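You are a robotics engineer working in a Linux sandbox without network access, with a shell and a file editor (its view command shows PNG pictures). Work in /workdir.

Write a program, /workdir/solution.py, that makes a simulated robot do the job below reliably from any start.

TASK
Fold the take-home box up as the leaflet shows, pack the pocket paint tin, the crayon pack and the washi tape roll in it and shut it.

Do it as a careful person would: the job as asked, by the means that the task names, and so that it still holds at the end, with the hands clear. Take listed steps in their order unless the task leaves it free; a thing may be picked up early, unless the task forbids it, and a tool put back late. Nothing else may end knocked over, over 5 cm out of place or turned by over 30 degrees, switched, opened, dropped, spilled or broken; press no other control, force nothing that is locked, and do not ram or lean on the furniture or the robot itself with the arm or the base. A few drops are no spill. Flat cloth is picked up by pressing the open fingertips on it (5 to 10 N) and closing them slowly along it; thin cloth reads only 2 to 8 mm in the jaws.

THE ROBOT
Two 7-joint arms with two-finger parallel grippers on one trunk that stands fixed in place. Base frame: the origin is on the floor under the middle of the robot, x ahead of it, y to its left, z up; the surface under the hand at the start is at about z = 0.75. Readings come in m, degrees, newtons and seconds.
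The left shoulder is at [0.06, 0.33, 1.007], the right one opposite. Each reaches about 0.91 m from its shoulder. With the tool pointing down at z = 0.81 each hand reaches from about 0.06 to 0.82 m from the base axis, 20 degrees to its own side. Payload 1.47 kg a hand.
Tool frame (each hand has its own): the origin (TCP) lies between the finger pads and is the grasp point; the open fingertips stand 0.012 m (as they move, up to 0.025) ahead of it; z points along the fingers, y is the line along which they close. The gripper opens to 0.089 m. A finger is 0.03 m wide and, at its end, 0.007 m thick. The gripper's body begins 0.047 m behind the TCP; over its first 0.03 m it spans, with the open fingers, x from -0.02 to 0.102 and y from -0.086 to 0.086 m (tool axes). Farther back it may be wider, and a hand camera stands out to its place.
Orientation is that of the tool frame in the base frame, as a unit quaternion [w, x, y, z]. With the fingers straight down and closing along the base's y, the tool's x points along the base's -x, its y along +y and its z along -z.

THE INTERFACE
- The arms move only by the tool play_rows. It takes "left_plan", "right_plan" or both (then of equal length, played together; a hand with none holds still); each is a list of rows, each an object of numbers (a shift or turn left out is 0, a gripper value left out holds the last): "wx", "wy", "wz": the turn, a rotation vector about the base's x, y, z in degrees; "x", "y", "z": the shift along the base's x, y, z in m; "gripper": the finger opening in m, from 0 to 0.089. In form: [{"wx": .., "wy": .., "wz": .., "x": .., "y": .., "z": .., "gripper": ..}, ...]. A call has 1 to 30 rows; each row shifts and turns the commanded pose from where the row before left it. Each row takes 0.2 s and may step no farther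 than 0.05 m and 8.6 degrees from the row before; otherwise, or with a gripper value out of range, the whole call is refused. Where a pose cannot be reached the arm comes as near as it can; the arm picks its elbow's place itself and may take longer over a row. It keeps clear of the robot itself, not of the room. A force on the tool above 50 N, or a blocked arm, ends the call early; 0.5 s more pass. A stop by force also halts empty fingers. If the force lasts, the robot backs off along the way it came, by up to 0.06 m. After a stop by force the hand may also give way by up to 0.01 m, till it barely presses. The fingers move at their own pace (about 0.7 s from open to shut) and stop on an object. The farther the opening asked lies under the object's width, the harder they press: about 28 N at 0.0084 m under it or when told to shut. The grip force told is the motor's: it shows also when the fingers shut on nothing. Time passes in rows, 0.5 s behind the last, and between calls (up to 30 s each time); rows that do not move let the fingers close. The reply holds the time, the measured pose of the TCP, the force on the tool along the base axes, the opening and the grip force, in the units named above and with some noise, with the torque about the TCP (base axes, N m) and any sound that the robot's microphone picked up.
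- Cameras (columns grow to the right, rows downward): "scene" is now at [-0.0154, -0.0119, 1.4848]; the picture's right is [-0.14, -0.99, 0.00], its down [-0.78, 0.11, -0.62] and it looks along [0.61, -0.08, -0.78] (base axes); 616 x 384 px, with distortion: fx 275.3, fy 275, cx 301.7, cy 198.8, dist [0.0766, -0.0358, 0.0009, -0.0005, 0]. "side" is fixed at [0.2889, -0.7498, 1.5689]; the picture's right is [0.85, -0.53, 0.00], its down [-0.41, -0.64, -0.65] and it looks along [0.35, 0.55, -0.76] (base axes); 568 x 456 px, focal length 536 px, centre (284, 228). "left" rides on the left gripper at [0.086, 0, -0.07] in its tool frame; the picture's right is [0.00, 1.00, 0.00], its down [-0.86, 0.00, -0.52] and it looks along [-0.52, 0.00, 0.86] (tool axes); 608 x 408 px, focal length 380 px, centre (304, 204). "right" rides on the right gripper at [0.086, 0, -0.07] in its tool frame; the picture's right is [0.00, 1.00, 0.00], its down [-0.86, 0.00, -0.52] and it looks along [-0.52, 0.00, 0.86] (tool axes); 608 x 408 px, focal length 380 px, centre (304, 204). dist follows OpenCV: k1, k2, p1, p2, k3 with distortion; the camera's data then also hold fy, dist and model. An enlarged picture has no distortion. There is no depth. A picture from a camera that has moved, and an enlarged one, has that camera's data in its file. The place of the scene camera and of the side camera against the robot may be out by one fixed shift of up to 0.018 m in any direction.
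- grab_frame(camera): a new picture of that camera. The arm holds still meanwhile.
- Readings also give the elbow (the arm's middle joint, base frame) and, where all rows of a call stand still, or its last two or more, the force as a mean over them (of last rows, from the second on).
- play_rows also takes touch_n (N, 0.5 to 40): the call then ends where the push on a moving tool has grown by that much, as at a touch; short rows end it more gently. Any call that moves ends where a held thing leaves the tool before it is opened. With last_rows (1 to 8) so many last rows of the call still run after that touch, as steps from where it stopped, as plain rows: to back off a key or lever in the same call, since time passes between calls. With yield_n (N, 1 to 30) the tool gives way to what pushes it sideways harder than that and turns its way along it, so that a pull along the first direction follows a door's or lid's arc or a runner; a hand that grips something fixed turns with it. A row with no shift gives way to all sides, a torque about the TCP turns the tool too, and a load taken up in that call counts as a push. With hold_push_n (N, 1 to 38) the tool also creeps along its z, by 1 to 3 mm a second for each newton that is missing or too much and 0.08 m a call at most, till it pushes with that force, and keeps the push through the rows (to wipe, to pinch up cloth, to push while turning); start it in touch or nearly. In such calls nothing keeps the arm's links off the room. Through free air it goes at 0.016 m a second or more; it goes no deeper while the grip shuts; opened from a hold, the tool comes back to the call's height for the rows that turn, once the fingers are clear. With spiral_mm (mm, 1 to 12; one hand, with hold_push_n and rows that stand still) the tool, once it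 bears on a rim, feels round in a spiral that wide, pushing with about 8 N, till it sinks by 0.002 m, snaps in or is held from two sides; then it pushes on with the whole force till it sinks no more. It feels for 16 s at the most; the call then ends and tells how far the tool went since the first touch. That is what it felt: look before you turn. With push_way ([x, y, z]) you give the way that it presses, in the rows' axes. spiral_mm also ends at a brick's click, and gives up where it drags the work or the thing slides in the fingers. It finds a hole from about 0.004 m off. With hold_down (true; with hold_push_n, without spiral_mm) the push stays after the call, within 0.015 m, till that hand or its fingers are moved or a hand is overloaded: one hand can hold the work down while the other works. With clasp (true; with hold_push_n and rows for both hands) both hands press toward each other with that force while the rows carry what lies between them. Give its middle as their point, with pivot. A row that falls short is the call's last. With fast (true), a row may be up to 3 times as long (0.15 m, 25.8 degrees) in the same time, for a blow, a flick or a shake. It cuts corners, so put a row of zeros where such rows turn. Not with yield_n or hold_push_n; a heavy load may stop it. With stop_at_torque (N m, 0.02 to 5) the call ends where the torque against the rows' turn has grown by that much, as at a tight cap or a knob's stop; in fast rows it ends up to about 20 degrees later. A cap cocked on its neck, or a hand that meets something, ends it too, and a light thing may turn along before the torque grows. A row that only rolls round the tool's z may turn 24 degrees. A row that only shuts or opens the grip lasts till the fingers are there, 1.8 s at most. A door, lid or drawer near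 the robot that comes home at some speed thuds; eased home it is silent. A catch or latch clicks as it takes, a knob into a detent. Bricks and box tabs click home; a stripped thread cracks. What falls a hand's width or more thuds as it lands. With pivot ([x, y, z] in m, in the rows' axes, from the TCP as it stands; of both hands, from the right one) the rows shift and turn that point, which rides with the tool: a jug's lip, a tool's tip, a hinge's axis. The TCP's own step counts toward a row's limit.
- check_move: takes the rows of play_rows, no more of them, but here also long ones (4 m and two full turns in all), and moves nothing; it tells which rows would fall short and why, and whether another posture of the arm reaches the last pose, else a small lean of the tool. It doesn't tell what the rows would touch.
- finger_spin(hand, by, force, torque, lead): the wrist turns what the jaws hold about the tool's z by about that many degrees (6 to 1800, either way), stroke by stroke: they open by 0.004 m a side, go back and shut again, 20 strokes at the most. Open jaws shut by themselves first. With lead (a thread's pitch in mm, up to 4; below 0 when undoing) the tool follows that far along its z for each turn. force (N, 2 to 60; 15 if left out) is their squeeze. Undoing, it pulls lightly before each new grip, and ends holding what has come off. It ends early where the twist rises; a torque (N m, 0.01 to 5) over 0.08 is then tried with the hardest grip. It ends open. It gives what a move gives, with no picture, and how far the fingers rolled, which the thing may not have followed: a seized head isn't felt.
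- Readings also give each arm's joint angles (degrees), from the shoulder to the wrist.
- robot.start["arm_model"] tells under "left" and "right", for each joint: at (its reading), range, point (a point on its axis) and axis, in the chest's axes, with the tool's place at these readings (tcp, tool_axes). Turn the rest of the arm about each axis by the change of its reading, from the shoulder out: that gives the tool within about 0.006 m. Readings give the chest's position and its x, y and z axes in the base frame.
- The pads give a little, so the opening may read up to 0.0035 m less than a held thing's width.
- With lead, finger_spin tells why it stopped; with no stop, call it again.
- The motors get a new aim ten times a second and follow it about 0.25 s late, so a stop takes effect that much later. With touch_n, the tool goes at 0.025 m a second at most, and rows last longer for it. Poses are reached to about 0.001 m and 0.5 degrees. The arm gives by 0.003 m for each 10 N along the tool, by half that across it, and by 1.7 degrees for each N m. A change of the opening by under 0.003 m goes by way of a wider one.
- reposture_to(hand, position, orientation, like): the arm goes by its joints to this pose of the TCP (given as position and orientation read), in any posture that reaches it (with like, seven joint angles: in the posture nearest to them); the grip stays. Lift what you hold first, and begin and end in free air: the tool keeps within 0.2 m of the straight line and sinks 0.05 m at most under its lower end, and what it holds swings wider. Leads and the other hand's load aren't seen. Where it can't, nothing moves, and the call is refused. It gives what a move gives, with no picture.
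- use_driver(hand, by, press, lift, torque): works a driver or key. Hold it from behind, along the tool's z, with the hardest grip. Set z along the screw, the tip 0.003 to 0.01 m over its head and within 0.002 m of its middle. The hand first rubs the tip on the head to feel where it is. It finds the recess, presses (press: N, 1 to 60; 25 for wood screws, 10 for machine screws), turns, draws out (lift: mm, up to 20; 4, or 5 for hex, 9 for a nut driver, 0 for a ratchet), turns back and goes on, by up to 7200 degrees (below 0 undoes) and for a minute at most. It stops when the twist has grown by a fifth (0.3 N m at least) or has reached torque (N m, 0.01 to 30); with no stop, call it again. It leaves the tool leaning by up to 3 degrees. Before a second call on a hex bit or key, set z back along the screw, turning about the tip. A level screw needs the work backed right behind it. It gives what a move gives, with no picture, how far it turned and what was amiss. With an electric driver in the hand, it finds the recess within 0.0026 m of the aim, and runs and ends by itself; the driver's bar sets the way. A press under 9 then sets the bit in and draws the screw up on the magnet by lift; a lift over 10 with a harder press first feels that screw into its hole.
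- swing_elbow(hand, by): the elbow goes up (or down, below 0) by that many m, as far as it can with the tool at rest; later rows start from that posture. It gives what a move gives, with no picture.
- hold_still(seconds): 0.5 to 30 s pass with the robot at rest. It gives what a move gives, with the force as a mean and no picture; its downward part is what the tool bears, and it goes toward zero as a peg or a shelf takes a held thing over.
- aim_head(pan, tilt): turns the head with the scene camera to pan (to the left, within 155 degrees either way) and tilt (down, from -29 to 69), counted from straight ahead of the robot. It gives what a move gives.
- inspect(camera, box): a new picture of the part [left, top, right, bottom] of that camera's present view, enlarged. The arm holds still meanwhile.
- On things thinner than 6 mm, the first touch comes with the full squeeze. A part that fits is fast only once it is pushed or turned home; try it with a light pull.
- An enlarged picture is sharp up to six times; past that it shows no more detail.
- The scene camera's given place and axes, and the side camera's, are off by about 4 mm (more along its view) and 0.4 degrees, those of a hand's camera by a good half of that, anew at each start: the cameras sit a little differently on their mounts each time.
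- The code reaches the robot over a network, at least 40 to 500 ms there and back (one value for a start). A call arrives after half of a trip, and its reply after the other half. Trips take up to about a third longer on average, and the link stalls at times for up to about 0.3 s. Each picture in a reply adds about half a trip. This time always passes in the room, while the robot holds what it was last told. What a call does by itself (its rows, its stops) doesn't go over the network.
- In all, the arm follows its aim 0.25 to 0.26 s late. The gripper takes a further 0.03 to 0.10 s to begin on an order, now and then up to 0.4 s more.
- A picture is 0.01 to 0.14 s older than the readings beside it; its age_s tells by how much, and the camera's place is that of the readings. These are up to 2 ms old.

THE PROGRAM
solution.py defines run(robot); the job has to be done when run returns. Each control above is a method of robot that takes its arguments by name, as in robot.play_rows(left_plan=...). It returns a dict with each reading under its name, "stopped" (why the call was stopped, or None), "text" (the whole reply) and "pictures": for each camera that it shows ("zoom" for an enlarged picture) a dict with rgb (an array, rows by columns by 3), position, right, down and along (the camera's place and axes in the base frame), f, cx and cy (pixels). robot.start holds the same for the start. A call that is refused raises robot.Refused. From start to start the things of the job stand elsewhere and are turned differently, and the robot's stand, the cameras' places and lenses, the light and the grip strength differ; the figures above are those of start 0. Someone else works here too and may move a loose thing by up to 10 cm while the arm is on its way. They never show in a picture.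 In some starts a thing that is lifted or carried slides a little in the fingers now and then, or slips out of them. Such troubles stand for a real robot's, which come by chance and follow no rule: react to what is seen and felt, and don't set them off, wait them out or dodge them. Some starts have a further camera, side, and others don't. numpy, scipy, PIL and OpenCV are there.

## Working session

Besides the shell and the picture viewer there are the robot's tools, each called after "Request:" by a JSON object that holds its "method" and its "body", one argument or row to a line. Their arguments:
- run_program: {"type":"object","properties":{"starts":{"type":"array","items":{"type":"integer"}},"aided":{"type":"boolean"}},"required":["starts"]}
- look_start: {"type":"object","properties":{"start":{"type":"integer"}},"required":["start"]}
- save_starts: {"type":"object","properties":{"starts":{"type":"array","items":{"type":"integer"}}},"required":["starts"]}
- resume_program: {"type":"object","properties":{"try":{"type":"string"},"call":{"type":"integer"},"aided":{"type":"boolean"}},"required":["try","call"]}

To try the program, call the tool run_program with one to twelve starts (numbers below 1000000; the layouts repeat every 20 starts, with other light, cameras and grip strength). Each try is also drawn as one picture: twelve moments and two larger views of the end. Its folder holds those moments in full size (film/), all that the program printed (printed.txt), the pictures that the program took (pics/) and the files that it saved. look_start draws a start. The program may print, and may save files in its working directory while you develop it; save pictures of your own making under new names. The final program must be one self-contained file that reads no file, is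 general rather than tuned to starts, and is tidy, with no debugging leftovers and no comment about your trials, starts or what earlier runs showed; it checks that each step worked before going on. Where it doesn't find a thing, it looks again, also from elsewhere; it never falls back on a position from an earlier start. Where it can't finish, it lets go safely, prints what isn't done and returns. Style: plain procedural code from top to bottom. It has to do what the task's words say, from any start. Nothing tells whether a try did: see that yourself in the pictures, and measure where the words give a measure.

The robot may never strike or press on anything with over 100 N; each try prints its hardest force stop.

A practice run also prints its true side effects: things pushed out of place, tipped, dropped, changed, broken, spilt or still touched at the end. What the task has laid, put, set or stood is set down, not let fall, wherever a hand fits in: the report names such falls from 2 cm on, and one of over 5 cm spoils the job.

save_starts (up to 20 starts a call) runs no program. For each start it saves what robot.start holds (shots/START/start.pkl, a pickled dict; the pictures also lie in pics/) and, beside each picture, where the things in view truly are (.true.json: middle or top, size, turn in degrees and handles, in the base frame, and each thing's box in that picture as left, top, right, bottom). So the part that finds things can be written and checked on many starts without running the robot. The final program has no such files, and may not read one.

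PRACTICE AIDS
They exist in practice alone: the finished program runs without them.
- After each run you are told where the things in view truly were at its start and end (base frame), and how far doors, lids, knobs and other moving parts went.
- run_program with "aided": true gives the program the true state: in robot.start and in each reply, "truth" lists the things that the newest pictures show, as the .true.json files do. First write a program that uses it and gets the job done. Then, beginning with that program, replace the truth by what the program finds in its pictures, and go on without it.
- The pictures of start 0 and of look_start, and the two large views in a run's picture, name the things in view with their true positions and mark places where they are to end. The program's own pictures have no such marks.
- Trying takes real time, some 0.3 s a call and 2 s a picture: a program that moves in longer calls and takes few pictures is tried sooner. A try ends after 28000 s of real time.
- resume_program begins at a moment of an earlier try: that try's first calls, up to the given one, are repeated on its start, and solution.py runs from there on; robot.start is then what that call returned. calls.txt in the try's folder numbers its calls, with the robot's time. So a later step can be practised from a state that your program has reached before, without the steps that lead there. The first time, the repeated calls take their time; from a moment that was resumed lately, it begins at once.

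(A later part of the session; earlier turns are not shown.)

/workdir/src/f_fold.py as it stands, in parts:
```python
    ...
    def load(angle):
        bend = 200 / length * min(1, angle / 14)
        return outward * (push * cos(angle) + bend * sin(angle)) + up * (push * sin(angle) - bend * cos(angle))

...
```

Request:
{"method": "run_program", "body": {
  "starts": [19,11,6,0,18,1],
  "aided": true
}}

```text
start 19: the program ran to its end; ended at 29 s after 21 calls; force stops 0; side effects: none; picture: runs/068_start19/film.png
truly, at the start (base frame, m): take-home box middle [0.582, -0.269, 0.751], turned 165.0 degrees; pocket paint tin middle [0.568, 0.116, 0.759], turned -138.0 degrees; take-home box inside top [0.582, -0.27, 0.753], turned 165.0 degrees; crayon pack middle [0.687, 0.01, 0.759], turned 154.0 degrees; washi tape roll middle [0.515, 0.012, 0.759], turned -104.0 degrees; take-home box right back ear middle [0.449, -0.349, 0.751], turned to 0.0 degrees (shut 90.0, open 0.0); take-home box right side middle [0.478, -0.24, 0.751], turned to -0.0 degrees (shut 90.0, open 0.0); take-home box back wall middle [0.553, -0.378, 0.751], turned to -0.0 degrees (shut 90.0, open 0.0); take-home box right lid wing middle [0.429, -0.46, 0.751], turned to 0.0 degrees (shut 90.0, open 0.0); take-home box lid middle [0.524, -0.482, 0.751], turned to 0.0 degrees (shut 90.0, open 0.0); take-home box right front ear middle [0.508, -0.132, 0.751], turned to -0.0 degrees (shut 90.0, open 0.0); take-home box front wall middle [0.612, -0.159, 0.751], turned to -0.0 degrees (shut 90.0, open 0.0); take-home box left back ear middle [0.657, -0.406, 0.751], turned to 0.0 degrees (shut 90.0, open 0.0); take-home box inner wall middle [0.628, -0.102,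 0.751], turned to -0.0 degrees (shut 90.0, open 0.0); take-home box left side middle [0.687, -0.297, 0.751], turned to -0.0 degrees (shut 90.0, open 0.0); take-home box left lid wing middle [0.618, -0.511, 0.751], turned to 0.0 degrees (shut 90.0, open 0.0)
truly, at the end (base frame, m): take-home box middle [0.582, -0.269, 0.751], turned 165.0 degrees; pocket paint tin middle [0.568, 0.116, 0.759], turned -138.0 degrees; take-home box inside top [0.582, -0.27, 0.753], turned 165.0 degrees; crayon pack middle [0.687, 0.01, 0.759], turned 154.0 degrees; washi tape roll middle [0.515, 0.012, 0.759], turned -104.0 degrees; take-home box right lid wing middle [0.429, -0.46, 0.751], turned to 0.0 degrees (shut 90.0, open 0.0); take-home box right back ear middle [0.449, -0.349, 0.751], turned to 0.0 degrees (shut 90.0, open 0.0); take-home box lid flap middle [0.497, -0.582, 0.751], turned to 0.0 degrees (shut 90.0, open 0.0); take-home box lid middle [0.524, -0.482, 0.751], turned to 0.0 degrees (shut 90.0, open 0.0); take-home box back wall middle [0.553, -0.378, 0.751], turned to -0.0 degrees (shut 90.0, open 0.0); take-home box left lid wing middle [0.618, -0.511, 0.751], turned to 0.0 degrees (shut 90.0, open 0.0); take-home box right side middle [0.478, -0.24, 0.751], turned to -0.0 degrees (shut 90.0, open 0.0); take-home box left back ear middle [0.657, -0.406, 0.751], turned to 0.0 degrees (shut 90.0, open 0.0)
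truly, parts that move: take-home box right back ear turns from 90 (shut) to 0 (open) degrees: 0 at the start, 0 to 0 on the way, 0 at the end; take-home box right side turns from 90 (shut) to 0 (open) degrees: -0 at the start, -0 to -0 on the way, -0 at the end; take-home box back wall turns from 90 (shut) to 0 (open) degrees: -0 at the start, -0 to -0 on the way, -0 at the end; take-home box right lid wing turns from 90 (shut) to 0 (open) degrees: 0 at the start, 0 to 0 on the way, 0 at the end; take-home box lid turns from 90 (shut) to 0 (open) degrees: 0 at the start, 0 to 0 on the way, 0 at the end; take-home box right front ear turns from 90 (shut) to 0 (open) degrees: -0 at the start, -0 to -0 on the way, -0 at the end; take-home box front wall turns from 90 (shut) to 0 (open) degrees: -0 at the start, -0 to -0 on the way, -0 at the end; take-home box left back ear turns from 90 (shut) to 0 (open) degrees: 0 at the start, 0 to 0 on the way, 0 at the end
#0 find the blank @0 t=0
  >> 6 right hand out of reach, approached as far as the arm can: row 18 (row 18: the arm would meet the robot's body; short by 0.006 m and 8.0 degrees)
Could not find the blank: the right hand could not go on: out of reach.
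  >> 9 right hand out of reach, approached as far as the arm can: row 2 (row 2: the arm would meet the robot's body; short by 0.001 m and 4.0 degrees)
Clearing the right hand: the right hand could not go on: out of reach.
  >> 12 right hand out of reach, approached as far as the arm can: row 2 (row 2: the arm would meet the robot's body; short by 0.002 m and 7.0 degrees)
Clearing the right hand: the right hand could not go on: out of reach.
#0 find the blank @13 t=21
  >> 16 right hand out of reach, approached as far as the arm can: row 1 (row 1: the arm would meet the robot's body; short by 0.042 m and 2.0 degrees)
Could not find the blank: the right hand could not go on: out of reach.
#0 find the blank @17 t=25
  >> 20 right hand out of reach, approached as far as the arm can: row 1 (row 1: the arm would meet the robot's body; short by 0.043 m and 2.0 degrees)
Could not find the blank: the right hand could not go on: out of reach.
#0 find the blank @21 t=29
dev stop

start 11: the program ran to its end; ended at 472 s after 296 calls; force stops 1, the hardest at 50 N; side effects: none; picture: runs/068_start11/film.png
truly, at the start (base frame, m): take-home box middle [0.43, -0.298, 0.751], turned -169.0 degrees; pocket paint tin middle [0.39, 0.173, 0.759], turned -114.0 degrees; take-home box inside top [0.431, -0.299, 0.753], turned -169.0 degrees; crayon pack middle [0.566, -0.051, 0.759], turned 10.0 degrees; washi tape roll middle [0.297, -0.018, 0.759], turned 42.0 degrees; take-home box inner wall middle [0.398, -0.128, 0.751], turned to -0.0 degrees (shut 90.0, open 0.0); take-home box right side middle [0.324, -0.318, 0.751], turned to -0.0 degrees (shut 90.0, open 0.0); take-home box wall top middle [0.404, -0.157, 0.751], turned to -0.0 degrees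 (shut 90.0, open 0.0); take-home box right back ear middle [0.345, -0.428, 0.751], turned to 0.0 degrees (shut 90.0, open 0.0); take-home box back wall middle [0.452, -0.409, 0.751], turned to -0.0 degrees (shut 90.0, open 0.0); take-home box left front ear middle [0.516, -0.167, 0.751], turned to -0.0 degrees (shut 90.0, open 0.0); take-home box right front ear middle [0.303, -0.207, 0.751], turned to -0.0 degrees (shut 90.0, open 0.0); take-home box front wall middle [0.409, -0.186, 0.751], turned to -0.0 degrees (shut 90.0, open 0.0); take-home box left side middle [0.537, -0.277, 0.751], turned to -0.0 degrees (shut 90.0, open 0.0); take-home box left back ear middle [0.558, -0.388, 0.751], turned to 0.0 degrees (shut 90.0, open 0.0); take-home box lid middle [0.472, -0.515, 0.751], turned to 0.0 degrees (shut 90.0, open 0.0)
truly, at the end (base frame, m): take-home box middle [0.437, -0.139, 0.751], turned -171.0 degrees; pocket paint tin middle [0.39, 0.173, 0.759], turned -114.0 degrees; take-home box inside top [0.438, -0.141, 0.753], turned -171.0 degrees; crayon pack middle [0.639, 0.041, 0.759], turned 10.0 degrees; washi tape roll middle [0.294, 0.104, 0.759], turned 41.0 degrees; take-home box right lid wing middle [0.376, -0.376, 0.752], turned to 0.0 degrees (shut 90.0, open 0.0); take-home box lid flap middle [0.488, -0.459, 0.751], turned to 0.0 degrees (shut 90.0, open 0.0); take-home box lid middle [0.472, -0.357, 0.752], turned to -0.1 degrees (shut 90.0, open 0.0); take-home box right back ear middle [0.394, -0.232, 0.783], turned to 85.7 degrees (shut 90.0, open 0.0); take-home box back wall middle [0.455, -0.251, 0.752], turned to 0.1 degrees (shut 90.0, open 0.0); take-home box left lid wing middle [0.569, -0.345, 0.752], turned to 0.0 degrees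 (shut 90.0, open 0.0); folded painting t-shirt middle [0.639, 0.525, 0.781], turned -89.0 degrees; take-home box left back ear middle [0.507, -0.214, 0.782], turned to 86.2 degrees (shut 90.0, open 0.0); folded painting t-shirt middle [0.642, 0.53, 0.76], turned -91.0 degrees; take-home box right side middle [0.352, -0.152, 0.778], turned to 80.4 degrees (shut 90.0, open 0.0)
truly, parts that move: take-home box inner wall turns from 90 (shut) to 0 (open) degrees: -0 at the start, -0 to 85.7 on the way, 41.3 at the end; take-home box right side turns from 90 (shut) to 0 (open) degrees: -0 at the start, -0 to 159.1 on the way, 80.4 at the end; take-home box wall top turns from 90 (shut) to 0 (open) degrees: -0 at the start, -0 to 122.8 on the way, 59.8 at the end; take-home box right back ear turns from 90 (shut) to 0 (open) degrees: 0 at the start, -70.3 to 163.9 on the way, 85.7 at the end; take-home box back wall turns from 90 (shut) to 0 (open) degrees: -0 at the start, -0.4 to 0.2 on the way, 0.1 at the end; take-home box left front ear turns from 90 (shut) to 0 (open) degrees: -0 at the start, -57.6 to 146.2 on the way, 80.8 at the end; take-home box right front ear turns from 90 (shut) to 0 (open) degrees: -0 at the start, -70.3 to 147.3 on the way, 80.2 at the end; take-home box front wall turns from 90 (shut) to 0 (open) degrees: -0 at the start, -0 to 92.4 on the way, 52.6 at the end
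#0 find the blank @0 t=0
#1 make room @25 t=37
  work [ 430. -140.    4.]
#2 fold the first side @57 t=83
  L58 (429,-298,10.8) e(-1.3,0.5,-0.1)
  L64 (431,-301,10.7) e(-1.2,0.2,0.0)
  L77 (430,-301,10.4) e(-1.3,0.3,-0.1) sF=18/20
  L88 (430,-301,10.4) e(-1.2,0.3,0.0) sF=82/81 efF=-34/-31 ebF=-32/-31
#3 slide the box within reach @88 t=137
  L94 (430,-297,10.5) e(-1.3,0.5,-0.0) efF=-30
  L105 (427,-141,4.2) e(-1.1,0.5,-0.2)
#4 fold the second side @105 t=162
  L106 (427,-141,4.2) e(-1.2,0.8,-0.2)
  L113 (428,-143,4.1) e(-1.3,0.6,-0.2) efF=-30/-30
  L126 (428,-143,4.3) e(-1.4,0.6,-0.1) sN=19/19
  L136 (436,-139,8.8) e(-1.5,0.6,-0.1) sN=80/81 efN=-32/-32 ebN=-32/-32
#5 fold the back ears @136 t=212
  L140 (433,-138,8.8) e(-1.5,0.8,-0.0)
  L147 (433,-138,8.8) e(-1.2,0.7,-0.2) ebN=86/86
  L153 (434,-139,8.8) e(-1.6,0.6,-0.0) ebF=87/86
#6 fold the front ears @157 t=250
  L163 (434,-138,8.8) e(-1.6,1.1,-0.0)
  L169 (434,-138,8.8) e(-1.4,0.9,-0.1)
  L176 (434,-138,8.8) e(-1.5,1.3,-0.1) efN=79/80
  L182 (434,-138,9.1) e(-1.4,0.8,-0.0) efF=79/79
#7 fold and lock the front wall @186 t=300
  L189 (434,-138,9.1) e(-1.4,0.9,-0.0)
  L198 (434,-138,9.1) e(-1.3,0.7,-0.2) A=3/4 B=19/18
  L203 (434,-138,9.1) e(-1.4,0.7,-0.1) A=8/8 B=59/60 C=6/4
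  L213 (433,-139,9.2) e(-1.9,0.7,-0.0) A=37/35 B=55/60 sF=78/78 sN=77/77
Could not fold and lock the front wall: the inner wall is caught on an ear.
  L236 (434,-139,9.0) e(-1.0,0.7,-0.2) A=47 B=47 C=42 sF=83 sN=79/80
#7 fold and lock the front wall @236 t=378
  L237 (433,-139,9.1) e(-1.3,0.8,-0.1) A=51 B=42 C=37
  L242 (434,-139,9.2) e(-1.7,0.5,0.0) A=51/51 B=41/61 !B=41/61 C=36/13 !C=36/13 sF=82/81
  STOP 253 stopped in row 3 (left hand): the force on the tool passed its limit at 50 N (the readings are from after the 
Could not fold and lock the front wall: the left hand could not go on: stopped in row 3 (left hand): the force on the tool passed its limit at 50 N (the readings are from after the stop); the commanded pose is now the measured one.
  L265 (436,-139,8.9) e(-0.7,0.8,-0.2) A=49 B=47 C=42
#7 fold and lock the front wall @265 t=422
  L266 (435,-139,9.0) e(-1.4,0.8,-0.1) A=52 B=45 C=39
  L272 (436,-139,9.1) e(-1.6,0.7,0.1) A=52/52 B=44/61 !B=44/61 C=39/20 !C=39/20
Could not fold and lock the front wall: the inner wall is caught on an ear.
  L296 (436,-139,9.0) e(-1.2,0.4,-0.0) B=53 C=47 efN=77
#7 fold and lock the front wall @296 t=472
dev stop

start 6: the program ran to its end; ended at 386 s after 234 calls; force stops 0; side effects: none; picture: runs/068_start6/film.png
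truly, at the start (base frame, m): take-home box middle [0.329, -0.009, 0.751], turned 177.0 degrees; pocket paint tin middle [0.358, 0.286, 0.759], turned -119.0 degrees; take-home box inside top [0.329, -0.011, 0.753], turned 177.0 degrees; crayon pack middle [0.534, 0.259, 0.759], turned -67.0 degrees; washi tape roll middle [0.545, 0.153, 0.759], turned 142.0 degrees; take-home box inner wall middle [0.339, 0.163, 0.751], turned to -0.0 degrees (shut 90.0, open 0.0); take-home box wall top middle [0.337, 0.134, 0.751], turned to -0.0 degrees (shut 90.0, open 0.0); take-home box left front ear middle [0.443, 0.097, 0.751], turned to -0.0 degrees (shut 90.0, open 0.0); take-home box left side middle [0.437, -0.015, 0.751], turned to -0.0 degrees (shut 90.0, open 0.0); take-home box front wall middle [0.336, 0.104, 0.751], turned to -0.0 degrees (shut 90.0, open 0.0); take-home box left back ear middle [0.43, -0.128, 0.751], turned to 0.0 degrees (shut 90.0, open 0.0); take-home box back wall middle [0.322, -0.122, 0.751], turned to -0.0 degrees (shut 90.0, open 0.0); take-home box right side middle [0.221, -0.002, 0.751], turned to -0.0 degrees (shut 90.0, open 0.0); take-home box right front ear middle [0.228, 0.11, 0.751], turned to -0.0 degrees (shut 90.0, open 0.0); take-home box right back ear middle [0.214, -0.115, 0.751], turned to 0.0 degrees (shut 90.0, open 0.0); take-home box left lid wing middle [0.413, -0.239, 0.751], turned to 0.0 degrees (shut 90.0, open 0.0)
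truly, at the end (base frame, m): take-home box middle [0.352, -0.031, 0.751], turned -171.0 degrees; pocket paint tin middle [0.358, 0.286, 0.759], turned -119.0 degrees; take-home box inside top [0.352, -0.033, 0.753], turned -171.0 degrees; crayon pack middle [0.534, 0.259, 0.759], turned -67.0 degrees; washi tape roll middle [0.545, 0.153, 0.759], turned 142.0 degrees; take-home box lid flap middle [0.405, -0.352, 0.752], turned to 0.0 degrees (shut 90.0, open 0.0); take-home box right lid wing middle [0.292, -0.269, 0.752], turned to 0.0 degrees (shut 90.0, open 0.0); take-home box lid middle [0.388, -0.25, 0.752], turned to -0.0 degrees (shut 90.0, open 0.0); take-home box inner wall middle [0.327, 0.123, 0.8], turned to 2.6 degrees (shut 90.0, open 0.0); take-home box wall top middle [0.33, 0.103, 0.779], turned to 15.3 degrees (shut 90.0, open 0.0); take-home box left lid wing middle [0.485, -0.237, 0.752], turned to 0.0 degrees (shut 90.0, open 0.0); folded painting t-shirt middle [0.589, 0.675, 0.781], turned -89.0 degrees; take-home box front wall middle [0.334, 0.077, 0.764], turned to 28.0 degrees (shut 90.0, open 0.0)
truly, parts that move: take-home box inner wall turns from 90 (shut) to 0 (open) degrees: -0 at the start, -0.7 to 13.5 on the way, 2.6 at the end; take-home box wall top turns from 90 (shut) to 0 (open) degrees: -0 at the start, -0 to 34.4 on the way, 15.3 at the end; take-home box left front ear turns from 90 (shut) to 0 (open) degrees: -0 at the start, -62.5 to 148.5 on the way, 80.1 at the end; take-home box left side turns from 90 (shut) to 0 (open) degrees: -0 at the start, -0 to 157.1 on the way, 78.9 at the end; take-home box front wall turns from 90 (shut) to 0 (open) degrees: -0 at the start, -0 to 59.8 on the way, 28 at the end; take-home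 box left back ear turns from 90 (shut) to 0 (open) degrees: 0 at the start, -62.5 to 163.9 on the way, 85.5 at the end; take-home box back wall turns from 90 (shut) to 0 (open) degrees: -0 at the start, -0 to 0.2 on the way, 0 at the end; take-home box right side turns from 90 (shut) to 0 (open) degrees: -0 at the start, -0 to 159.7 on the way, 80.2 at the end
#0 find the blank @0 t=0
#1 make room @25 t=42
  work [350. -30.  10.]
#2 fold the first side @29 t=42
  L30 (328,-10,-3.7) e(-0.7,-0.6,-0.2)
  L36 (329,-10,-3.7) e(-0.4,-0.9,-0.3)
  L49 (330,-10,-3.4) e(-0.4,-0.9,-0.3) sN=20/20
  L60 (329,-10,-3.3) e(-0.6,-0.8,-0.2) sN=81/82 efN=-34/-34 ebN=-33/-34
#3 slide the box within reach @60 t=97
  L66 (329,-9,-3.2) e(-0.5,-1.0,-0.3)
  L77 (350,-29,9.4) e(-1.0,-0.6,-0.2)
#4 fold the second side @77 t=121
  L78 (350,-29,9.4) e(-1.0,-0.6,-0.2)
  L83 (350,-29,9.4) e(-0.6,-0.8,-0.3)
  L96 (350,-29,9.2) e(-0.6,-0.8,-0.2) sF=19/19
  L107 (351,-29,9.1) e(-0.7,-0.7,-0.2) sF=83/81 efF=-34/-31 ebF=-32/-31
#5 fold the back ears @107 t=177
  L110 (351,-29,9.2) e(-0.7,-0.7,-0.2)
  L117 (351,-29,9.1) e(-0.7,-0.6,-0.2) ebN=93/93
  L123 (351,-29,9.2) e(-0.7,-0.6,-0.3) ebF=86/86
#6 fold the front ears @127 t=218
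  L133 (351,-29,9.2) e(-0.3,-0.8,-0.5) efF=-31/-31
  L138 (351,-29,9.2) e(-0.8,-0.6,-0.3)
  L145 (351,-29,9.1) e(-0.5,-0.6,-0.3) efN=80/81
  L151 (351,-29,9.5) e(-0.6,-0.7,-0.3) efF=80/80
#7 fold and lock the front wall @155 t=268
  L159 (351,-28,9.5) e(-0.5,-0.6,-0.3)
  L170 (351,-30,9.4) e(-0.4,-0.7,-0.3) B=5/8
Could not fold and lock the front wall: the front did not come up.
  L181 (349,-30,9.4) e(-0.7,-0.7,-0.2) B=8/8
#7 fold and lock the front wall @181 t=302
  L182 (350,-30,9.4) e(-0.6,-0.7,-0.3)
  L187 (350,-30,9.4) e(-1.1,-0.7,-0.3)
  L194 (351,-30,9.3) e(-0.2,-0.6,-0.4) A=6/10 B=21/13 !B=21/13
  L199 (351,-32,9.2) e(-1.1,-0.3,-0.2) A=29/27 B=11/15 C=7/3
Could not fold and lock the front wall: the top of the front wall is not creased.
  L210 (353,-32,8.9) e(0.6,-0.6,-0.5) A=20/27 !A=20/27 B=30/15 !B=30/15 C=-1/3 sN=78
#7 fold and lock the front wall @210 t=349
  L211 (352,-32,9.0) e(-0.2,-0.7,-0.3) A=24/27 B=24/15 !B=24/15
  L217 (352,-32,9.1) e(-0.5,-0.8,-0.4) !B=22/15 sN=80/81
  L223 (353,-32,8.7) e(0.5,-0.6,-0.5) A=11/28 !A=11/28 B=40/15 !B=40/15 C=3/3 sF=82/79 sN=77/80
Could not fold and lock the front wall: the top of the front wall is not creased.
  L234 (353,-32,8.9) e(0.6,-0.5,-0.5) A=20/28 !A=20/28 B=30/15 !B=30/15 C=-0/3
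#7 fold and lock the front wall @234 t=386
dev stop

start 0: the program ran to its end; ended at 800 s after 453 calls; force stops 0; side effects: none; picture: runs/068_start0/film.png
truly, at the start (base frame, m): take-home box middle [0.626, -0.22, 0.751], turned -179.0 degrees; pocket paint tin middle [0.51, 0.098, 0.759], turned 156.0 degrees; take-home box inside top [0.626, -0.221, 0.753], turned -179.0 degrees; crayon pack middle [0.786, 0.158, 0.759], turned -171.0 degrees; washi tape roll middle [0.634, 0.047, 0.759], turned -111.0 degrees; take-home box right side middle [0.518, -0.222, 0.751], turned to -0.0 degrees (shut 90.0, open 0.0); take-home box right front ear middle [0.516, -0.109, 0.751], turned to -0.0 degrees (shut 90.0, open 0.0); take-home box right back ear middle [0.52, -0.334, 0.751], turned to 0.0 degrees (shut 90.0, open 0.0); take-home box inner wall middle [0.622, -0.047, 0.751], turned to -0.0 degrees (shut 90.0, open 0.0); take-home box wall top middle [0.623, -0.076, 0.751], turned to -0.0 degrees (shut 90.0, open 0.0); take-home box front wall middle [0.624, -0.106, 0.751], turned to -0.0 degrees (shut 90.0, open 0.0); take-home box back wall middle [0.628, -0.333, 0.751], turned to -0.0 degrees (shut 90.0, open 0.0); take-home box right lid wing middle [0.533, -0.446, 0.751], turned to 0.0 degrees (shut 90.0, open 0.0); take-home box lid middle [0.631, -0.441, 0.751], turned to 0.0 degrees (shut 90.0, open 0.0); take-home box left side middle [0.734, -0.217, 0.751], turned to -0.0 degrees (shut 90.0, open 0.0); take-home box left front ear middle [0.732, -0.105, 0.751], turned to -0.0 degrees (shut 90.0, open 0.0)
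truly, at the end (base frame, m): take-home box middle [0.516, -0.057, 0.751], turned -180.0 degrees; pocket paint tin middle [0.483, -0.09, 0.762], turned 91.0 degrees; take-home box inside top [0.516, -0.059, 0.753], turned -180.0 degrees; crayon pack middle [0.548, -0.086, 0.762], turned -89.0 degrees; washi tape roll middle [0.497, -0.019, 0.762], turned -165.0 degrees
truly, parts that move: take-home box right side turns from 90 (shut) to 0 (open) degrees: -0 at the start, -0 to 158.7 on the way, 89.6 at the end; take-home box right front ear turns from 90 (shut) to 0 (open) degrees: -0 at the start, -69.7 to 149.3 on the way, 89.6 at the end; take-home box right back ear turns from 90 (shut) to 0 (open) degrees: 0 at the start, -69.7 to 163.6 on the way, 89.5 at the end; take-home box inner wall turns from 90 (shut) to 0 (open) degrees: -0 at the start, -0 to 107.5 on the way, 85.5 at the end; take-home box wall top turns from 90 (shut) to 0 (open) degrees: -0 at the start, -0 to 121 on the way, 93.7 at the end; take-home box front wall turns from 90 (shut) to 0 (open) degrees: -0 at the start, -0 to 91.1 on the way, 89.5 at the end; take-home box back wall turns from 90 (shut) to 0 (open) degrees: -0 at the start, -0.2 to 90.5 on the way, 87.6 at the end; take-home box right lid wing turns from 90 (shut) to 0 (open) degrees: 0 at the start, 0 to 162.9 on the way, 88 at the end
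k is not where it was to go.
Trying again: the fingers met something over the crayon pack.
  work [520. -60.   0.]
#2 fold the first side @97 t=152
  L98 (626,-221,1.2) e(-0.2,-1.1,0.0)
  L105 (629,-224,1.1) e(-0.2,-1.7,0.1)
  L120 (629,-224,1.1) e(-0.1,-1.6,-0.0) sN=20/20
  L131 (631,-223,2.4) e(-0.3,-1.7,0.1) sN=80/82 efN=-33/-32 ebN=-32/-32
#3 slide the box within reach @131 t=212
  L137 (625,-221,3.0) e(-0.4,-1.3,0.1)
  L148 (518,-60,-0.2) e(-1.4,-1.8,0.0)
#4 fold the second side @148 t=241
  L149 (518,-60,-0.2) e(-1.4,-2.0,0.0)
  L155 (520,-61,-0.5) e(-1.1,-1.7,0.1)
  L168 (520,-62,-0.6) e(-1.3,-1.6,0.0) sF=18/19
  L179 (520,-62,-0.7) e(-1.3,-1.6,0.1) sF=82/81 efF=-34/-30 ebF=-31/-30
#5 fold the back ears @179 t=298
  L182 (520,-61,-0.7) e(-1.3,-1.5,0.1)
  L189 (520,-61,-0.7) e(-1.1,-1.8,0.1) ebN=87/86
  L195 (520,-61,-0.7) e(-1.0,-1.9,0.0) ebF=87/86
#6 fold the front ears @199 t=338
  L205 (519,-61,-0.5) e(-1.0,-1.8,-0.0) efF=-30
  L210 (519,-61,-0.6) e(-1.3,-1.7,0.1) efF=-30/-30
  L217 (519,-61,-0.6) e(-1.1,-1.7,0.1) efN=80/80
  L223 (519,-60,-0.4) e(-1.2,-1.7,0.0) efF=80/81
#7 fold and lock the front wall @227 t=389
  L230 (519,-60,-0.4) e(-1.2,-1.8,-0.0)
  L237 (519,-60,-0.3) e(-1.4,-1.7,0.0) B=8/10
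  L242 (520,-60,-0.4) e(-0.9,-1.8,-0.0) B=60/60 C=7/5
  L250 (519,-61,-0.4) e(-1.1,-1.9,-0.0) A=37/37 C=4/4 sF=80/79 sN=78/80
  L281 (519,-60,-0.3) e(-1.4,-1.7,0.1) A=90/90 B=90/94 C=90/85 sF=90/90 sN=88/90 efF=90/90 efN=90/90
#8 raise the back wall @281 t=478
  L287 (519,-61,-0.3) e(-1.2,-1.5,0.2)
  L293 (520,-61,-0.4) e(-1.1,-1.4,-0.0)
  L303 (520,-61,-0.5) e(-1.3,-1.6,0.1) lid=8
  L316 (520,-63,-0.5) e(-1.5,-1.8,0.0) bk=27/27 lid=9/10
#9 fold the near wing @316 t=543
  L319 (520,-63,-0.5) e(-1.6,-2.0,-0.0)
  L328 (520,-63,-0.4) e(-1.6,-1.9,0.0) wN=63/64
  L340 (521,-62,-0.2) e(-1.1,-1.6,0.0) lid=12/14 wN=85
#10 fold the far wing @340 t=592
  L341 (521,-62,-0.2) e(-1.3,-1.6,0.1)
  L354 (520,-63,-0.5) e(-1.5,-1.6,0.1) wF=67/65
  L366 (520,-62,-0.5) e(-1.8,-1.5,0.1) efN=92/90 wF=90
#11 fold the flap @366 t=639
  L367 (520,-63,-0.5) e(-1.7,-1.5,0.0)
  L379 (520,-62,-0.6) e(-1.4,-1.5,-0.1) bk=22/21 fl=54
#12 pack the items @379 t=662
  L389 (516,-59,-0.0) e(-1.6,-1.0,-0.0) wF=90/89 wN=85/87 fl=54/53
#13 shut the lid @429 t=746
  L430 (516,-58,-0.0) e(-1.5,-1.0,-0.0)
  L436 (516,-60,0.1) e(-0.7,-2.0,-0.2) ebF=86/90 ebN=86/90 bk=91/90 lid=66/66
  L453 (514,-60,0.4) e(-1.7,-2.6,-0.0) sN=90 efN=99 bk=88 lid=93 wN=80 fl=87
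The box is folded, packed and shut.

start 18: the program ran to its end; ended at 482 s after 264 calls; force stops 0; side effects: none; picture: runs/068_start18/film.png
truly, at the start (base frame, m): take-home box middle [0.437, -0.002, 0.751], turned -179.0 degrees; pocket paint tin middle [0.483, 0.27, 0.759], turned -160.0 degrees; take-home box inside top [0.437, -0.004, 0.753], turned -179.0 degrees; crayon pack middle [0.258, 0.113, 0.759], turned -72.0 degrees; washi tape roll middle [0.317, 0.206, 0.759], turned -91.0 degrees; take-home box inner wall middle [0.435, 0.171, 0.751], turned to -0.0 degrees (shut 90.0, open 0.0); take-home box wall top middle [0.435, 0.141, 0.751], turned to -0.0 degrees (shut 90.0, open 0.0); take-home box right side middle [0.329, -0.003, 0.751], turned to -0.0 degrees (shut 90.0, open 0.0); take-home box front wall middle [0.435, 0.111, 0.751], turned to -0.0 degrees (shut 90.0, open 0.0); take-home box back wall middle [0.438, -0.115, 0.751], turned to -0.0 degrees (shut 90.0, open 0.0); take-home box right back ear middle [0.33, -0.116, 0.751], turned to 0.0 degrees (shut 90.0, open 0.0); take-home box right front ear middle [0.327, 0.109, 0.751], turned to -0.0 degrees (shut 90.0, open 0.0); take-home box left front ear middle [0.543, 0.112, 0.751], turned to -0.0 degrees (shut 90.0, open 0.0); take-home box left side middle [0.545, -0.001, 0.751], turned to -0.0 degrees (shut 90.0, open 0.0); take-home box left back ear middle [0.546, -0.113, 0.751], turned to 0.0 degrees (shut 90.0, open 0.0); take-home box lid middle [0.44, -0.223, 0.751], turned to 0.0 degrees (shut 90.0, open 0.0)
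truly, at the end (base frame, m): take-home box middle [0.362, -0.04, 0.751], turned -170.0 degrees; pocket paint tin middle [0.483, 0.27, 0.759], turned -160.0 degrees; take-home box inside top [0.363, -0.041, 0.753], turned -170.0 degrees; crayon pack middle [0.322, 0.306, 0.759], turned -73.0 degrees; washi tape roll middle [0.419, 0.34, 0.759], turned -89.0 degrees; take-home box lid flap middle [0.419, -0.359, 0.752], turned to 0.0 degrees (shut 90.0, open 0.0); take-home box right lid wing middle [0.306, -0.278, 0.752], turned to 0.0 degrees (shut 90.0, open 0.0); take-home box lid middle [0.401, -0.258, 0.752], turned to -0.1 degrees (shut 90.0, open 0.0); take-home box inner wall middle [0.335, 0.116, 0.798], turned to 2.8 degrees (shut 90.0, open 0.0); take-home box left lid wing middle [0.498, -0.244, 0.752], turned to 0.2 degrees (shut 90.0, open 0.0); take-home box wall top middle [0.338, 0.095, 0.778], turned to 14.9 degrees (shut 90.0, open 0.0); folded painting t-shirt middle [0.589, 0.675, 0.781], turned -89.0 degrees; take-home box right back ear middle [0.321, -0.133, 0.783], turned to 86.7 degrees (shut 90.0, open 0.0)
truly, parts that move: take-home box inner wall turns from 90 (shut) to 0 (open) degrees: -0 at the start, -0.6 to 14 on the way, 2.8 at the end; take-home box wall top turns from 90 (shut) to 0 (open) degrees: -0 at the start, -0 to 33.9 on the way, 14.9 at the end; take-home box right side turns from 90 (shut) to 0 (open) degrees: -0 at the start, -0 to 160 on the way, 80.2 at the end; take-home box front wall turns from 90 (shut) to 0 (open) degrees: -0 at the start, -0 to 58.6 on the way, 26.8 at the end; take-home box back wall turns from 90 (shut) to 0 (open) degrees: -0 at the start, -0 to 0.2 on the way, 0 at the end; take-home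 box right back ear turns from 90 (shut) to 0 (open) degrees: 0 at the start, -73.8 to 164.2 on the way, 86.7 at the end; take-home box right front ear turns from 90 (shut) to 0 (open) degrees: -0 at the start, -73.9 to 147.7 on the way, 79.9 at the end; take-home box left front ear turns from 90 (shut) to 0 (open) degrees: -0 at the start, -69.7 to 147.4 on the way, 79.5 at the end
#0 find the blank @0 t=0
#1 make room @25 t=47
  work [360. -40.  10.]
#2 fold the first side @57 t=98
  L58 (437,-2,0.5) e(0.4,0.2,-0.4)
  L65 (438,-3,0.4) e(0.4,0.2,-0.3)
  L79 (438,-2,0.5) e(0.1,0.4,-0.3) sN=18/18
  L90 (440,-1,1.7) e(0.6,0.5,-0.3) sN=82/84 efN=-35/-35 ebN=-35/-35
#3 slide the box within reach @90 t=159
  L96 (439,-1,1.8) e(0.1,0.3,-0.3)
  L107 (361,-40,9.8) e(-0.5,0.9,-0.1)
#4 fold the second side @107 t=189
  L108 (362,-40,9.8) e(-0.3,0.9,-0.1)
  L114 (362,-40,9.7) e(-0.1,0.7,-0.3)
  L129 (362,-40,9.6) e(0.1,0.5,-0.2) sF=18/20
  L140 (362,-40,9.5) e(0.2,0.7,-0.3) sF=84/83 efF=-34/-34 ebF=-34/-33
#5 fold the back ears @140 t=254
  L143 (362,-40,9.5) e(0.2,0.7,-0.3)
  L150 (362,-40,9.5) e(0.1,0.7,-0.3) ebN=88/87
  L156 (362,-41,9.5) e(0.0,0.6,-0.3) ebF=87/86
#6 fold the front ears @160 t=296
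  L166 (362,-40,9.6) e(-0.3,0.2,-0.0)
  L171 (362,-39,9.6) e(0.1,0.5,-0.2)
  L178 (363,-39,9.5) e(-0.2,0.4,-0.2) efN=79/80
  L184 (362,-39,9.8) e(0.2,0.5,-0.3) efF=79/80
#7 fold and lock the front wall @188 t=349
  L191 (362,-39,9.8) e(-0.2,0.4,-0.1)
  L199 (362,-39,9.9) e(-0.1,0.3,-0.1) B=5/8
Could not fold and lock the front wall: the front did not come up.
  L210 (363,-39,9.8) e(0.6,0.3,-0.3) B=0/8 !B=0/8
#7 fold and lock the front wall @210 t=385
  L211 (363,-39,9.8) e(0.6,0.4,-0.3) !B=0/8
  L217 (363,-38,9.8) e(0.3,0.8,-0.3) !B=0/8
  L224 (363,-38,9.7) e(0.7,0.7,-0.4) A=5/10 B=22/12 !B=22/12
  L229 (364,-38,9.6) e(0.9,0.7,-0.5) A=16/25 !A=16/25 B=31/15 !B=31/15 C=2/3 sN=79/82
Could not fold and lock the front wall: the top of the front wall is not creased.
  L240 (363,-38,9.7) e(0.6,1.1,-0.3) A=18 !B=29/15 C=-1/3
#7 fold and lock the front wall @240 t=439
  L241 (363,-39,9.8) e(0.1,1.0,-0.1) A=21 B=25/15 !B=25/15
  L247 (363,-39,9.8) e(0.1,0.6,-0.4) A=22/25 !B=23/15
  L253 (364,-38,9.5) e(1.4,0.8,-0.7) A=11/27 !A=11/27 B=39/15 !B=39/15 C=2/3 sF=83/79 sN=77/80
Could not fold and lock the front wall: the top of the front wall is not creased.
  L264 (363,-39,9.7) e(1.2,1.5,-0.5) A=19 B=30/15 !B=30/15 C=-0/3
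#7 fold and lock the front wall @264 t=481
dev stop

start 1: the program ran to its end; ended at 475 s after 264 calls; force stops 0; side effects: none; picture: runs/068_start1/film.png
truly, at the start (base frame, m): take-home box middle [0.473, -0.179, 0.751], turned 141.0 degrees; pocket paint tin middle [0.453, 0.156, 0.759], turned -111.0 degrees; take-home box inside top [0.472, -0.18, 0.753], turned 141.0 degrees; crayon pack middle [0.603, 0.113, 0.759], turned -110.0 degrees; washi tape roll middle [0.384, 0.069, 0.759], turned -89.0 degrees; take-home box right side middle [0.389, -0.111, 0.751], turned to -0.0 degrees (shut 90.0, open 0.0); take-home box back wall middle [0.402, -0.267, 0.751], turned to -0.0 degrees (shut 90.0, open 0.0); take-home box right back ear middle [0.318, -0.199, 0.751], turned to 0.0 degrees (shut 90.0, open 0.0); take-home box right front ear middle [0.459, -0.024, 0.751], turned to -0.0 degrees (shut 90.0, open 0.0); take-home box left side middle [0.557, -0.247, 0.751], turned to -0.0 degrees (shut 90.0, open 0.0); take-home box front wall middle [0.544, -0.091, 0.751], turned to -0.0 degrees (shut 90.0, open 0.0); take-home box left back ear middle [0.486, -0.334, 0.751], turned to 0.0 degrees (shut 90.0, open 0.0); take-home box wall top middle [0.563, -0.068, 0.751], turned to -0.0 degrees (shut 90.0, open 0.0); take-home box inner wall middle [0.581, -0.045, 0.751], turned to -0.0 degrees (shut 90.0, open 0.0); take-home box lid middle [0.334, -0.351, 0.751], turned to -0.0 degrees (shut 90.0, open 0.0); take-home box right lid wing middle [0.256, -0.293, 0.751], turned to 0.0 degrees (shut 90.0, open 0.0)
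truly, at the end (base frame, m): take-home box middle [0.431, -0.133, 0.751], turned 180.0 degrees; pocket paint tin middle [0.454, 0.191, 0.759], turned -111.0 degrees; take-home box inside top [0.431, -0.135, 0.753], turned 180.0 degrees; crayon pack middle [0.603, 0.113, 0.759], turned -110.0 degrees; washi tape roll middle [0.347, 0.149, 0.759], turned -89.0 degrees; take-home box lid flap middle [0.43, -0.458, 0.751], turned to 0.0 degrees (shut 90.0, open 0.0); take-home box right lid wing middle [0.332, -0.357, 0.752], turned to 0.0 degrees (shut 90.0, open 0.0); take-home box lid middle [0.43, -0.354, 0.752], turned to -0.1 degrees (shut 90.0, open 0.0); take-home box left lid wing middle [0.528, -0.358, 0.752], turned to 0.0 degrees (shut 90.0, open 0.0); take-home box right back ear middle [0.373, -0.218, 0.783], turned to 86.4 degrees (shut 90.0, open 0.0); take-home box back wall middle [0.431, -0.246, 0.752], turned to 0.1 degrees (shut 90.0, open 0.0); take-home box left back ear middle [0.487, -0.219, 0.782], turned to 86.1 degrees (shut 90.0, open 0.0)
truly, parts that move: take-home box right side turns from 90 (shut) to 0 (open) degrees: -0 at the start, -0 to 159.6 on the way, 79.4 at the end; take-home box back wall turns from 90 (shut) to 0 (open) degrees: -0 at the start, -0 to 0.2 on the way, 0.1 at the end; take-home box right back ear turns from 90 (shut) to 0 (open) degrees: 0 at the start, -72.8 to 163.7 on the way, 86.4 at the end; take-home box right front ear turns from 90 (shut) to 0 (open) degrees: -0 at the start, -72.9 to 146.1 on the way, 78.9 at the end; take-home box left side turns from 90 (shut) to 0 (open) degrees: -0 at the start, -0 to 157.3 on the way, 81.4 at the end; take-home box front wall turns from 90 (shut) to 0 (open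) degrees: -0 at the start, -0 to 58.9 on the way, 26.4 at the end; take-home box left back ear turns from 90 (shut) to 0 (open) degrees: 0 at the start, -63 to 163.8 on the way, 86.1 at the end; take-home box wall top turns from 90 (shut) to 0 (open) degrees: -0 at the start, -0 to 31.8 on the way, 14.9 at the end
#0 find the blank @0 t=0
#1 make room @25 t=44
  work [ 430. -130.    0.]
#2 fold the first side @57 t=92
  L58 (473,-178,-38.8) e(-0.9,0.8,0.2)
  L64 (474,-180,-39.0) e(-0.6,1.0,0.0)
  L80 (475,-180,-38.8) e(-0.7,0.8,0.0) sN=19/19
  L91 (478,-181,-36.8) e(-0.8,1.0,0.0) sN=81/83 efN=-33/-34 ebN=-33/-34
#3 slide the box within reach @91 t=155
  L97 (474,-177,-36.2) e(-1.0,1.3,0.2)
  L108 (430,-131,-0.2) e(-0.3,1.1,0.3)
#4 fold the second side @108 t=184
  L109 (430,-131,-0.2) e(-0.2,1.1,0.3)
  L114 (431,-133,-0.3) e(0.1,1.3,0.2)
  L127 (431,-133,-0.6) e(-0.1,1.3,0.2) sF=18/19
  L138 (431,-133,-0.7) e(-0.2,1.2,0.2) sF=84/82 efF=-34/-32 ebF=-33/-32
#5 fold the back ears @138 t=243
  L142 (431,-133,-0.7) e(-0.2,1.1,0.1)
  L149 (431,-133,-0.6) e(-0.2,1.1,0.1) ebN=88/87
  L155 (431,-133,-0.6) e(0.1,1.1,0.1) ebF=87/86
#6 fold the front ears @159 t=287
  L165 (430,-132,-0.5) e(-0.4,1.5,0.3) efF=-32
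  L170 (430,-132,-0.4) e(-0.1,1.1,0.1) efF=-32/-32
  L177 (430,-133,-0.5) e(-0.1,1.0,0.1) efN=77/79
  L183 (430,-132,-0.4) e(0.0,1.1,0.1) efF=81/82
#7 fold and lock the front wall @187 t=340
  L190 (430,-132,-0.3) e(0.3,1.2,0.2)
  L198 (430,-133,-0.2) e(-0.2,1.0,0.2) B=6/8
Could not fold and lock the front wall: the front did not come up.
  L209 (430,-133,-0.2) e(0.2,1.3,0.1) B=8
#7 fold and lock the front wall @209 t=376
  L210 (430,-133,-0.2) e(0.2,1.3,0.0)
  L216 (431,-133,-0.2) e(-0.4,1.2,0.3) B=8/8
  L224 (431,-132,-0.3) e(0.2,1.3,0.1) A=7/12 B=21/12 !B=21/12
  L229 (431,-132,-0.1) e(-0.3,1.4,0.2) A=24/24 B=12/15 C=7/3
Could not fold and lock the front wall: the top of the front wall is not creased.
  L240 (432,-132,-0.4) e(0.9,1.6,-0.1) A=18 B=29 C=-1 sN=79
#7 fold and lock the front wall @240 t=432
  L241 (431,-132,-0.2) e(0.3,1.6,0.0) A=21 B=26 C=-4
  L247 (431,-132,-0.1) e(-0.1,1.5,0.2) A=22/24 B=25/15 !B=25/15 sN=80/81
  L253 (431,-132,0.0) e(-0.5,1.4,0.3) A=28/27 B=11/15 C=7/3
Could not fold and lock the front wall: the top of the front wall is not creased.
  L264 (432,-132,-0.3) e(0.9,1.3,-0.1) A=20 B=29 C=-1 sN=77
#7 fold and lock the front wall @264 t=475
dev stop
```

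```bash
cd /workdir; cat > dev/ts <<'E'
#!/bin/bash
# trace without the holder's readings
/workdir/dev/tr $1 $2 $3 | sed -E 's/(g[0-9.]+\/[0-9-]+) [RL]\[[^]]*\] F\[[^]]*\] g[0-9./-]*/\1/; s/ row [0-9]+ \((left|right) hand\): the held thing left the tool;/ LOST/; s/ row [0-9]+ \((left|right) hand\): the force on the tool changed/ TOUCH/; s/^([0-9]+) [a-z_]+\./\1 /'
E
chmod +x dev/ts; dev/ts 068_start11 211 226; echo; dev/ts 068_start11 243 254; echo; dev/ts 068_start1 193 198;  dev/ts 068_start1 218 229; echo; cat runs/068_start19/trace.txt | cut -c1-200| head -8; python -c "
import pickle;d=pickle.load(open('shots/19/start.pkl','rb'));print({k:v for k,v in d.items() if k.startswith('right_') or k.startswith('left_')})"
```

```text
211 bend_front:990 L[1.1 114.6 36.1] F[1 3 1] g0.1/22 A=77 B=61 sF=78 sN=77 efF=86 efN=86
212 bend_front:991 L[0.3 174.6 44.4] F[-0 0 0] g0.1/21 A=35 efF=79 efN=80
214 bend_front:995 L[-0.9 190.3 69.2] F[-1 0 -1] g0.1/21
215 roll_front:1000 L[0.6 154.9 48.1] F[-0 0 -0] g45.4/0
216 roll_front:1001 L[1 88 58] F[0 3 -1] g47.3/1 A=68 B=71 efF=83 efN=83
217 roll_front:1004 L[1.1 76.2 55.3] F[1 5 3] g47.3/1 A=84 B=60 efF=97 efN=97
218 roll_front:1004 L[1.1 73.2 50.9] F[0 2 2] g43.8/0 A=88 B=67 efF=105 efN=106
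219 roll_front:1004 L[0.9 70.2 47.9] F[1 2 1] g40.6/1  LOST A=91 B=73 C=7 sF=84 sN=83 efF=113 efN=114
220 roll_front:1004 L[1.5 69.7 46.9] F[1 0 7] g41.4/3 J6=12 efN=115
221 roll_front:1004 L[1.3 69.3 48.1] F[-1 5 16] g40.3/4 C=12 efF=114
222 roll_front:1004 L[1.6 67.8 49.1] F[-4 8 25] g40.9/12 B=70 C=18 sF=85 sN=85
223 roll_front:1004 L[1.6 65.3 47.3] F[-6 7 32] g45.6/25 B=65 C=29
224 roll_front:1004 L[1.7 62.9 44.9] F[-6 4 35] g51.3/24 sF=87 sN=87
225 grip:188 L[1.5 66.4 53.9] F[-1 1 0] g80.6/0 A=68 B=62 C=13 sF=82 sN=81 efF=85 efN=85

243 approach:235 L[1.3 224.6 91.4] F[-0 0 -0] g0.0/20
244 bend_front:995 L[1 191.5 70.1] F[0 0 1] g0.0/20
245 roll_front:1000 L[-1.3 156.3 47.2] F[0 0 -0] g46.1/0
246 roll_front:1001 L[0.7 86.3 59 ] F[-0 1 0] g47.3/1 A=71 sF=79 sN=78 efF=85 efN=84
247 roll_front:1004 L[-0.6 76.1 54.9] F[-1 3 2] g47.3/1 A=85 B=53 efF=94 efN=95
248 roll_front:1004 L[-0.2 73.3 50.6] F[-1 -1 3] g45.1/0 A=88 B=58 C=15 sN=80 efF=100 efN=102
249 roll_front:1004 L[-0 70.7 47.9] F[0 2 2] g40.8/1  LOST A=90 B=65 C=18 sF=84 sN=83 efF=105 efN=107
250 roll_front:1004 L[-0 70.1 46.3] F[-0 -0 8] g41.4/3 J6=11 C=20 efF=107 efN=109
251 roll_front:1004 L[0.2 69.6 43.8] F[-2 3 11] g39.8/3 B=73 C=23 sF=88 sN=88 efF=105 efN=107
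252 roll_front:1004 L[0.3 68.9 43.6] F[-5 7 18] g39.8/9 B=68 C=35
253 roll_front:1004 L[1 71.8 34.5] F[0 1 -2] g34.1/2  row 3 (left hand): the force on the tool passed i A=88 B=94 C=30 sF=90 sN=90 efF=90 efN=90
254 grip:188 L[1.1 72.5 39.7] F[1 -1 1] g63.9/1 A=84 B=81 C=25 sF=88 sN=88

193 prise:838 L[1.8 211.5 0.5] F[1 2 3] g0.0/14
194 prise:844 L[1.8 211.4 0.6] F[1 7 3] g0.0/14
195 prise:844 L[1.6 211.4 0.6] F[1 11 2] g0.0/14
196 prise:849 L[-0.5 155.4 81.6] F[-0 0 1] g0.0/17 B=8
197 bend_front:972 L[0.2 227.1 72.6] F[1 0 1] g0.0/16
218 prise:837 L[1.1 224 7.7] F[1 0 -0] g0.0/17
219 prise:838 L[-0 211.3 0.8] F[-0 1 0] g0.0/14
220 prise:844 L[-0 211 1] F[1 8 1] g0.0/14
221 prise:844 L[0 210.8 1.3] F[1 11 1] g0.0/14
222 prise:849 L[-2.1 156.3 80.8] F[1 3 2] g0.0/14 A=36 B=32 C=13
223 bend_front:972 L[-1.4 226 73.4] F[-0 -0 0] g0.0/17 A=12 B=12 C=2
225 bend_front:977 L[-0.8 222.9 3.8] F[-1 0 -0] g0.0/17
226 bend_front:978 L[1.7 178.9 42.8] F[0 2 1] g0.0/14 A=23 B=29 C=11
227 bend_front:979 L[1.4 133.1 39 ] F[-7 14 18] g0.0/13 A=55 B=31 C=5 sN=81 efN=82
228 bend_front:980 L[0.2 200.5 42.5] F[-1 -0 1] g0.0/17 A=24 B=15 C=3 efN=79

1 t1 rise.settle:199 L[-56.7 232.4 219.6] F[0. 0. 0.] g88.6/0
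2 t6 find_blank.stow:221 L[-169.1  531.2  277.6] F[-1. -0. -0.] g88.6/0
3 t8 stow.grip:188 L[-169.1  531.1  265.6] F[ 1. -1.  0.] g0.1/23
4 t9 find_blank.stow:227 L[-170.2  530.2  265.7] F[ 1.  0. -0.] g0.1/22
5 t10 rise.settle:199 R[ -72.7 -220.4  270.9] F[-0. -0.  0.] g88.8/0
6 t14 find_blank.stow:221 R[-157.9 -379.1  275.1] F[ 0.  0. -0.] g88.8/0 J7=176 J6=155
7 t15 let_go.grip:188 R[-158.1 -379.1  276.4] F[-0.  0. -0.] g88.8/0 J7=175 J6=155
8 t16 rise.settle:199 R[-158.1 -379.1  276.3] F[ 0. -1.  0.] g88.8/0 J7=175 J6=155
{'left_position': [0.4433, 0.1325, 0.9817], 'left_orientation': [0.0, 0.0, 1.0, 0.0], 'left_contact_force': [0.2, 0.2, -0.3], 'left_wrist_torque': [-0.02, -0.01, 0.01], 'left_grip_width': 0.0886, 'left_gripper_force': 0.1, 'left_joint angles': [40.0, -8.0, -12.2, 123.0, -1.9, 64.8, -151.2], 'left_elbow': [0.0776, 0.3338, 1.3043], 'right_position': [0.4274, -0.3202, 1.0329], 'right_orientation': [0.0, 0.0, 1.0, 0.0], 'right_contact_force': [-0.5, 0.3, 0.2], 'right_wrist_torque': [-0.03, -0.01, 0.0], 'right_grip_width': 0.0888, 'right_gripper_force': 0.0, 'right_joint angles': [-64.9, -39.2, 50.2, 125.7, 29.3, 82.8, 154.0], 'right_elbow': [0.029, -0.1693, 1.2557]}
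```

```bash
cd /workdir; head -8 runs/068_start0/printed.txt; dev/ts 068_start0 26 75 | cut -c1-120
```

```text
#0 find the blank @0 t=0
#1 make room @25 t=42
Trying again: the crayon pack is not where it was to go.
Trying again: the fingers met something over the crayon pack.
  work [520. -60.   0.]
#2 fold the first side @97 t=152
  L98 (626,-221,1.2) e(-0.2,-1.1,0.0)
  L105 (629,-224,1.1) e(-0.2,-1.7,0.1)
30 pick:744 L[171.2 376.7 108.2] F[-0 0 0] g79.7/0
31 settle:199 L[171.2 375.7 108.4] F[0 -0 -1] g79.7/0
33 pick:760 L[165.6 376.8 36.7] F[1 -1 0] g65.9/0
34 pick:761 L[166.2 375.9 10.5] F[0 -0 -0] g65.9/0
35 grip:188 L[167.5 376.1 6.7] F[-1 -0 0] g41.9/25
36 transfer:784 L[72.7 404.9 33.7] F[0 -0 -1] g41.9/25
37 transfer:787 L[73.1 404.6 6.8] F[-0 0 1] g41.9/26
38 grip:188 L[72.7 404.7 7.7] F[1 0 -0] g49.1/0
39 transfer:789 L[72.2 403.8 120.7] F[-0 0 -0] g49.1/0
40 grip:188 L[69.7 403.5 128 ] F[-1 0 -0] g80.1/0
43 stow:221 L[-280.7 657.7 273.8] F[0 0 0] g80.1/0
45 stow:227 L[-281.8 656.7 265.4] F[-1 1 0] g0.0/23
47 pick:744 L[75 404.4 106.3] F[1 -0 0] g80.1/0
48 settle:199 L[73.8 404.4 105.8] F[-1 0 0] g80.1/0
50 pick:760 L[73.2 405.5 31.1] F[0 0 1] g66.2/0
51 pick:761 L[73.3 406.9 18.1] F[-0 0 1] g66.5/1  TOUCH 
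54 stow:221 L[-281.6 656 268.8] F[0 -0 0] g66.2/0
56 stow:227 L[-282.1 656.9 265.7] F[-0 0 1] g0.1/21
58 pick:744 L[52.1 454.4 104.7] F[1 1 1] g80.2/0
59 settle:199 L[51.7 454.1 105 ] F[1 0 -0] g80.2/0
61 pick:760 L[50.2 454 31.2] F[-0 -0 1] g65.8/0
62 pick:761 L[49.6 454.7 4.5] F[-1 0 -0] g65.8/0
63 grip:188 L[49.6 454.6 0.8] F[-1 -0 -0] g42.0/26
64 transfer:784 L[74.7 404.6 28.7] F[0 -0 0] g42.0/26
65 transfer:787 L[74.3 404.3 1.2] F[1 0 -0] g42.0/25
66 grip:188 L[74.6 404.3 2.2] F[0 -1 -0] g48.8/0
67 transfer:789 L[74.1 404.1 114.4] F[0 0 -1] g48.8/0
68 grip:188 L[73.4 404.2 122.4] F[1 1 0] g80.1/0
70 pick:744 L[-111.2 320.8 104.4] F[-0 1 -1] g80.1/0
71 settle:199 L[-110.7 320.9 104.4] F[0 0 1] g80.1/0
73 pick:760 L[-109 321.6 30.7] F[1 0 -1] g73.8/0
74 pick:761 L[-108.8 322.5 5.6] F[-0 -0 1] g73.8/0
75 grip:188 L[-108.7 322.3 0.6] F[-1 -1 0] g50.0/25
```

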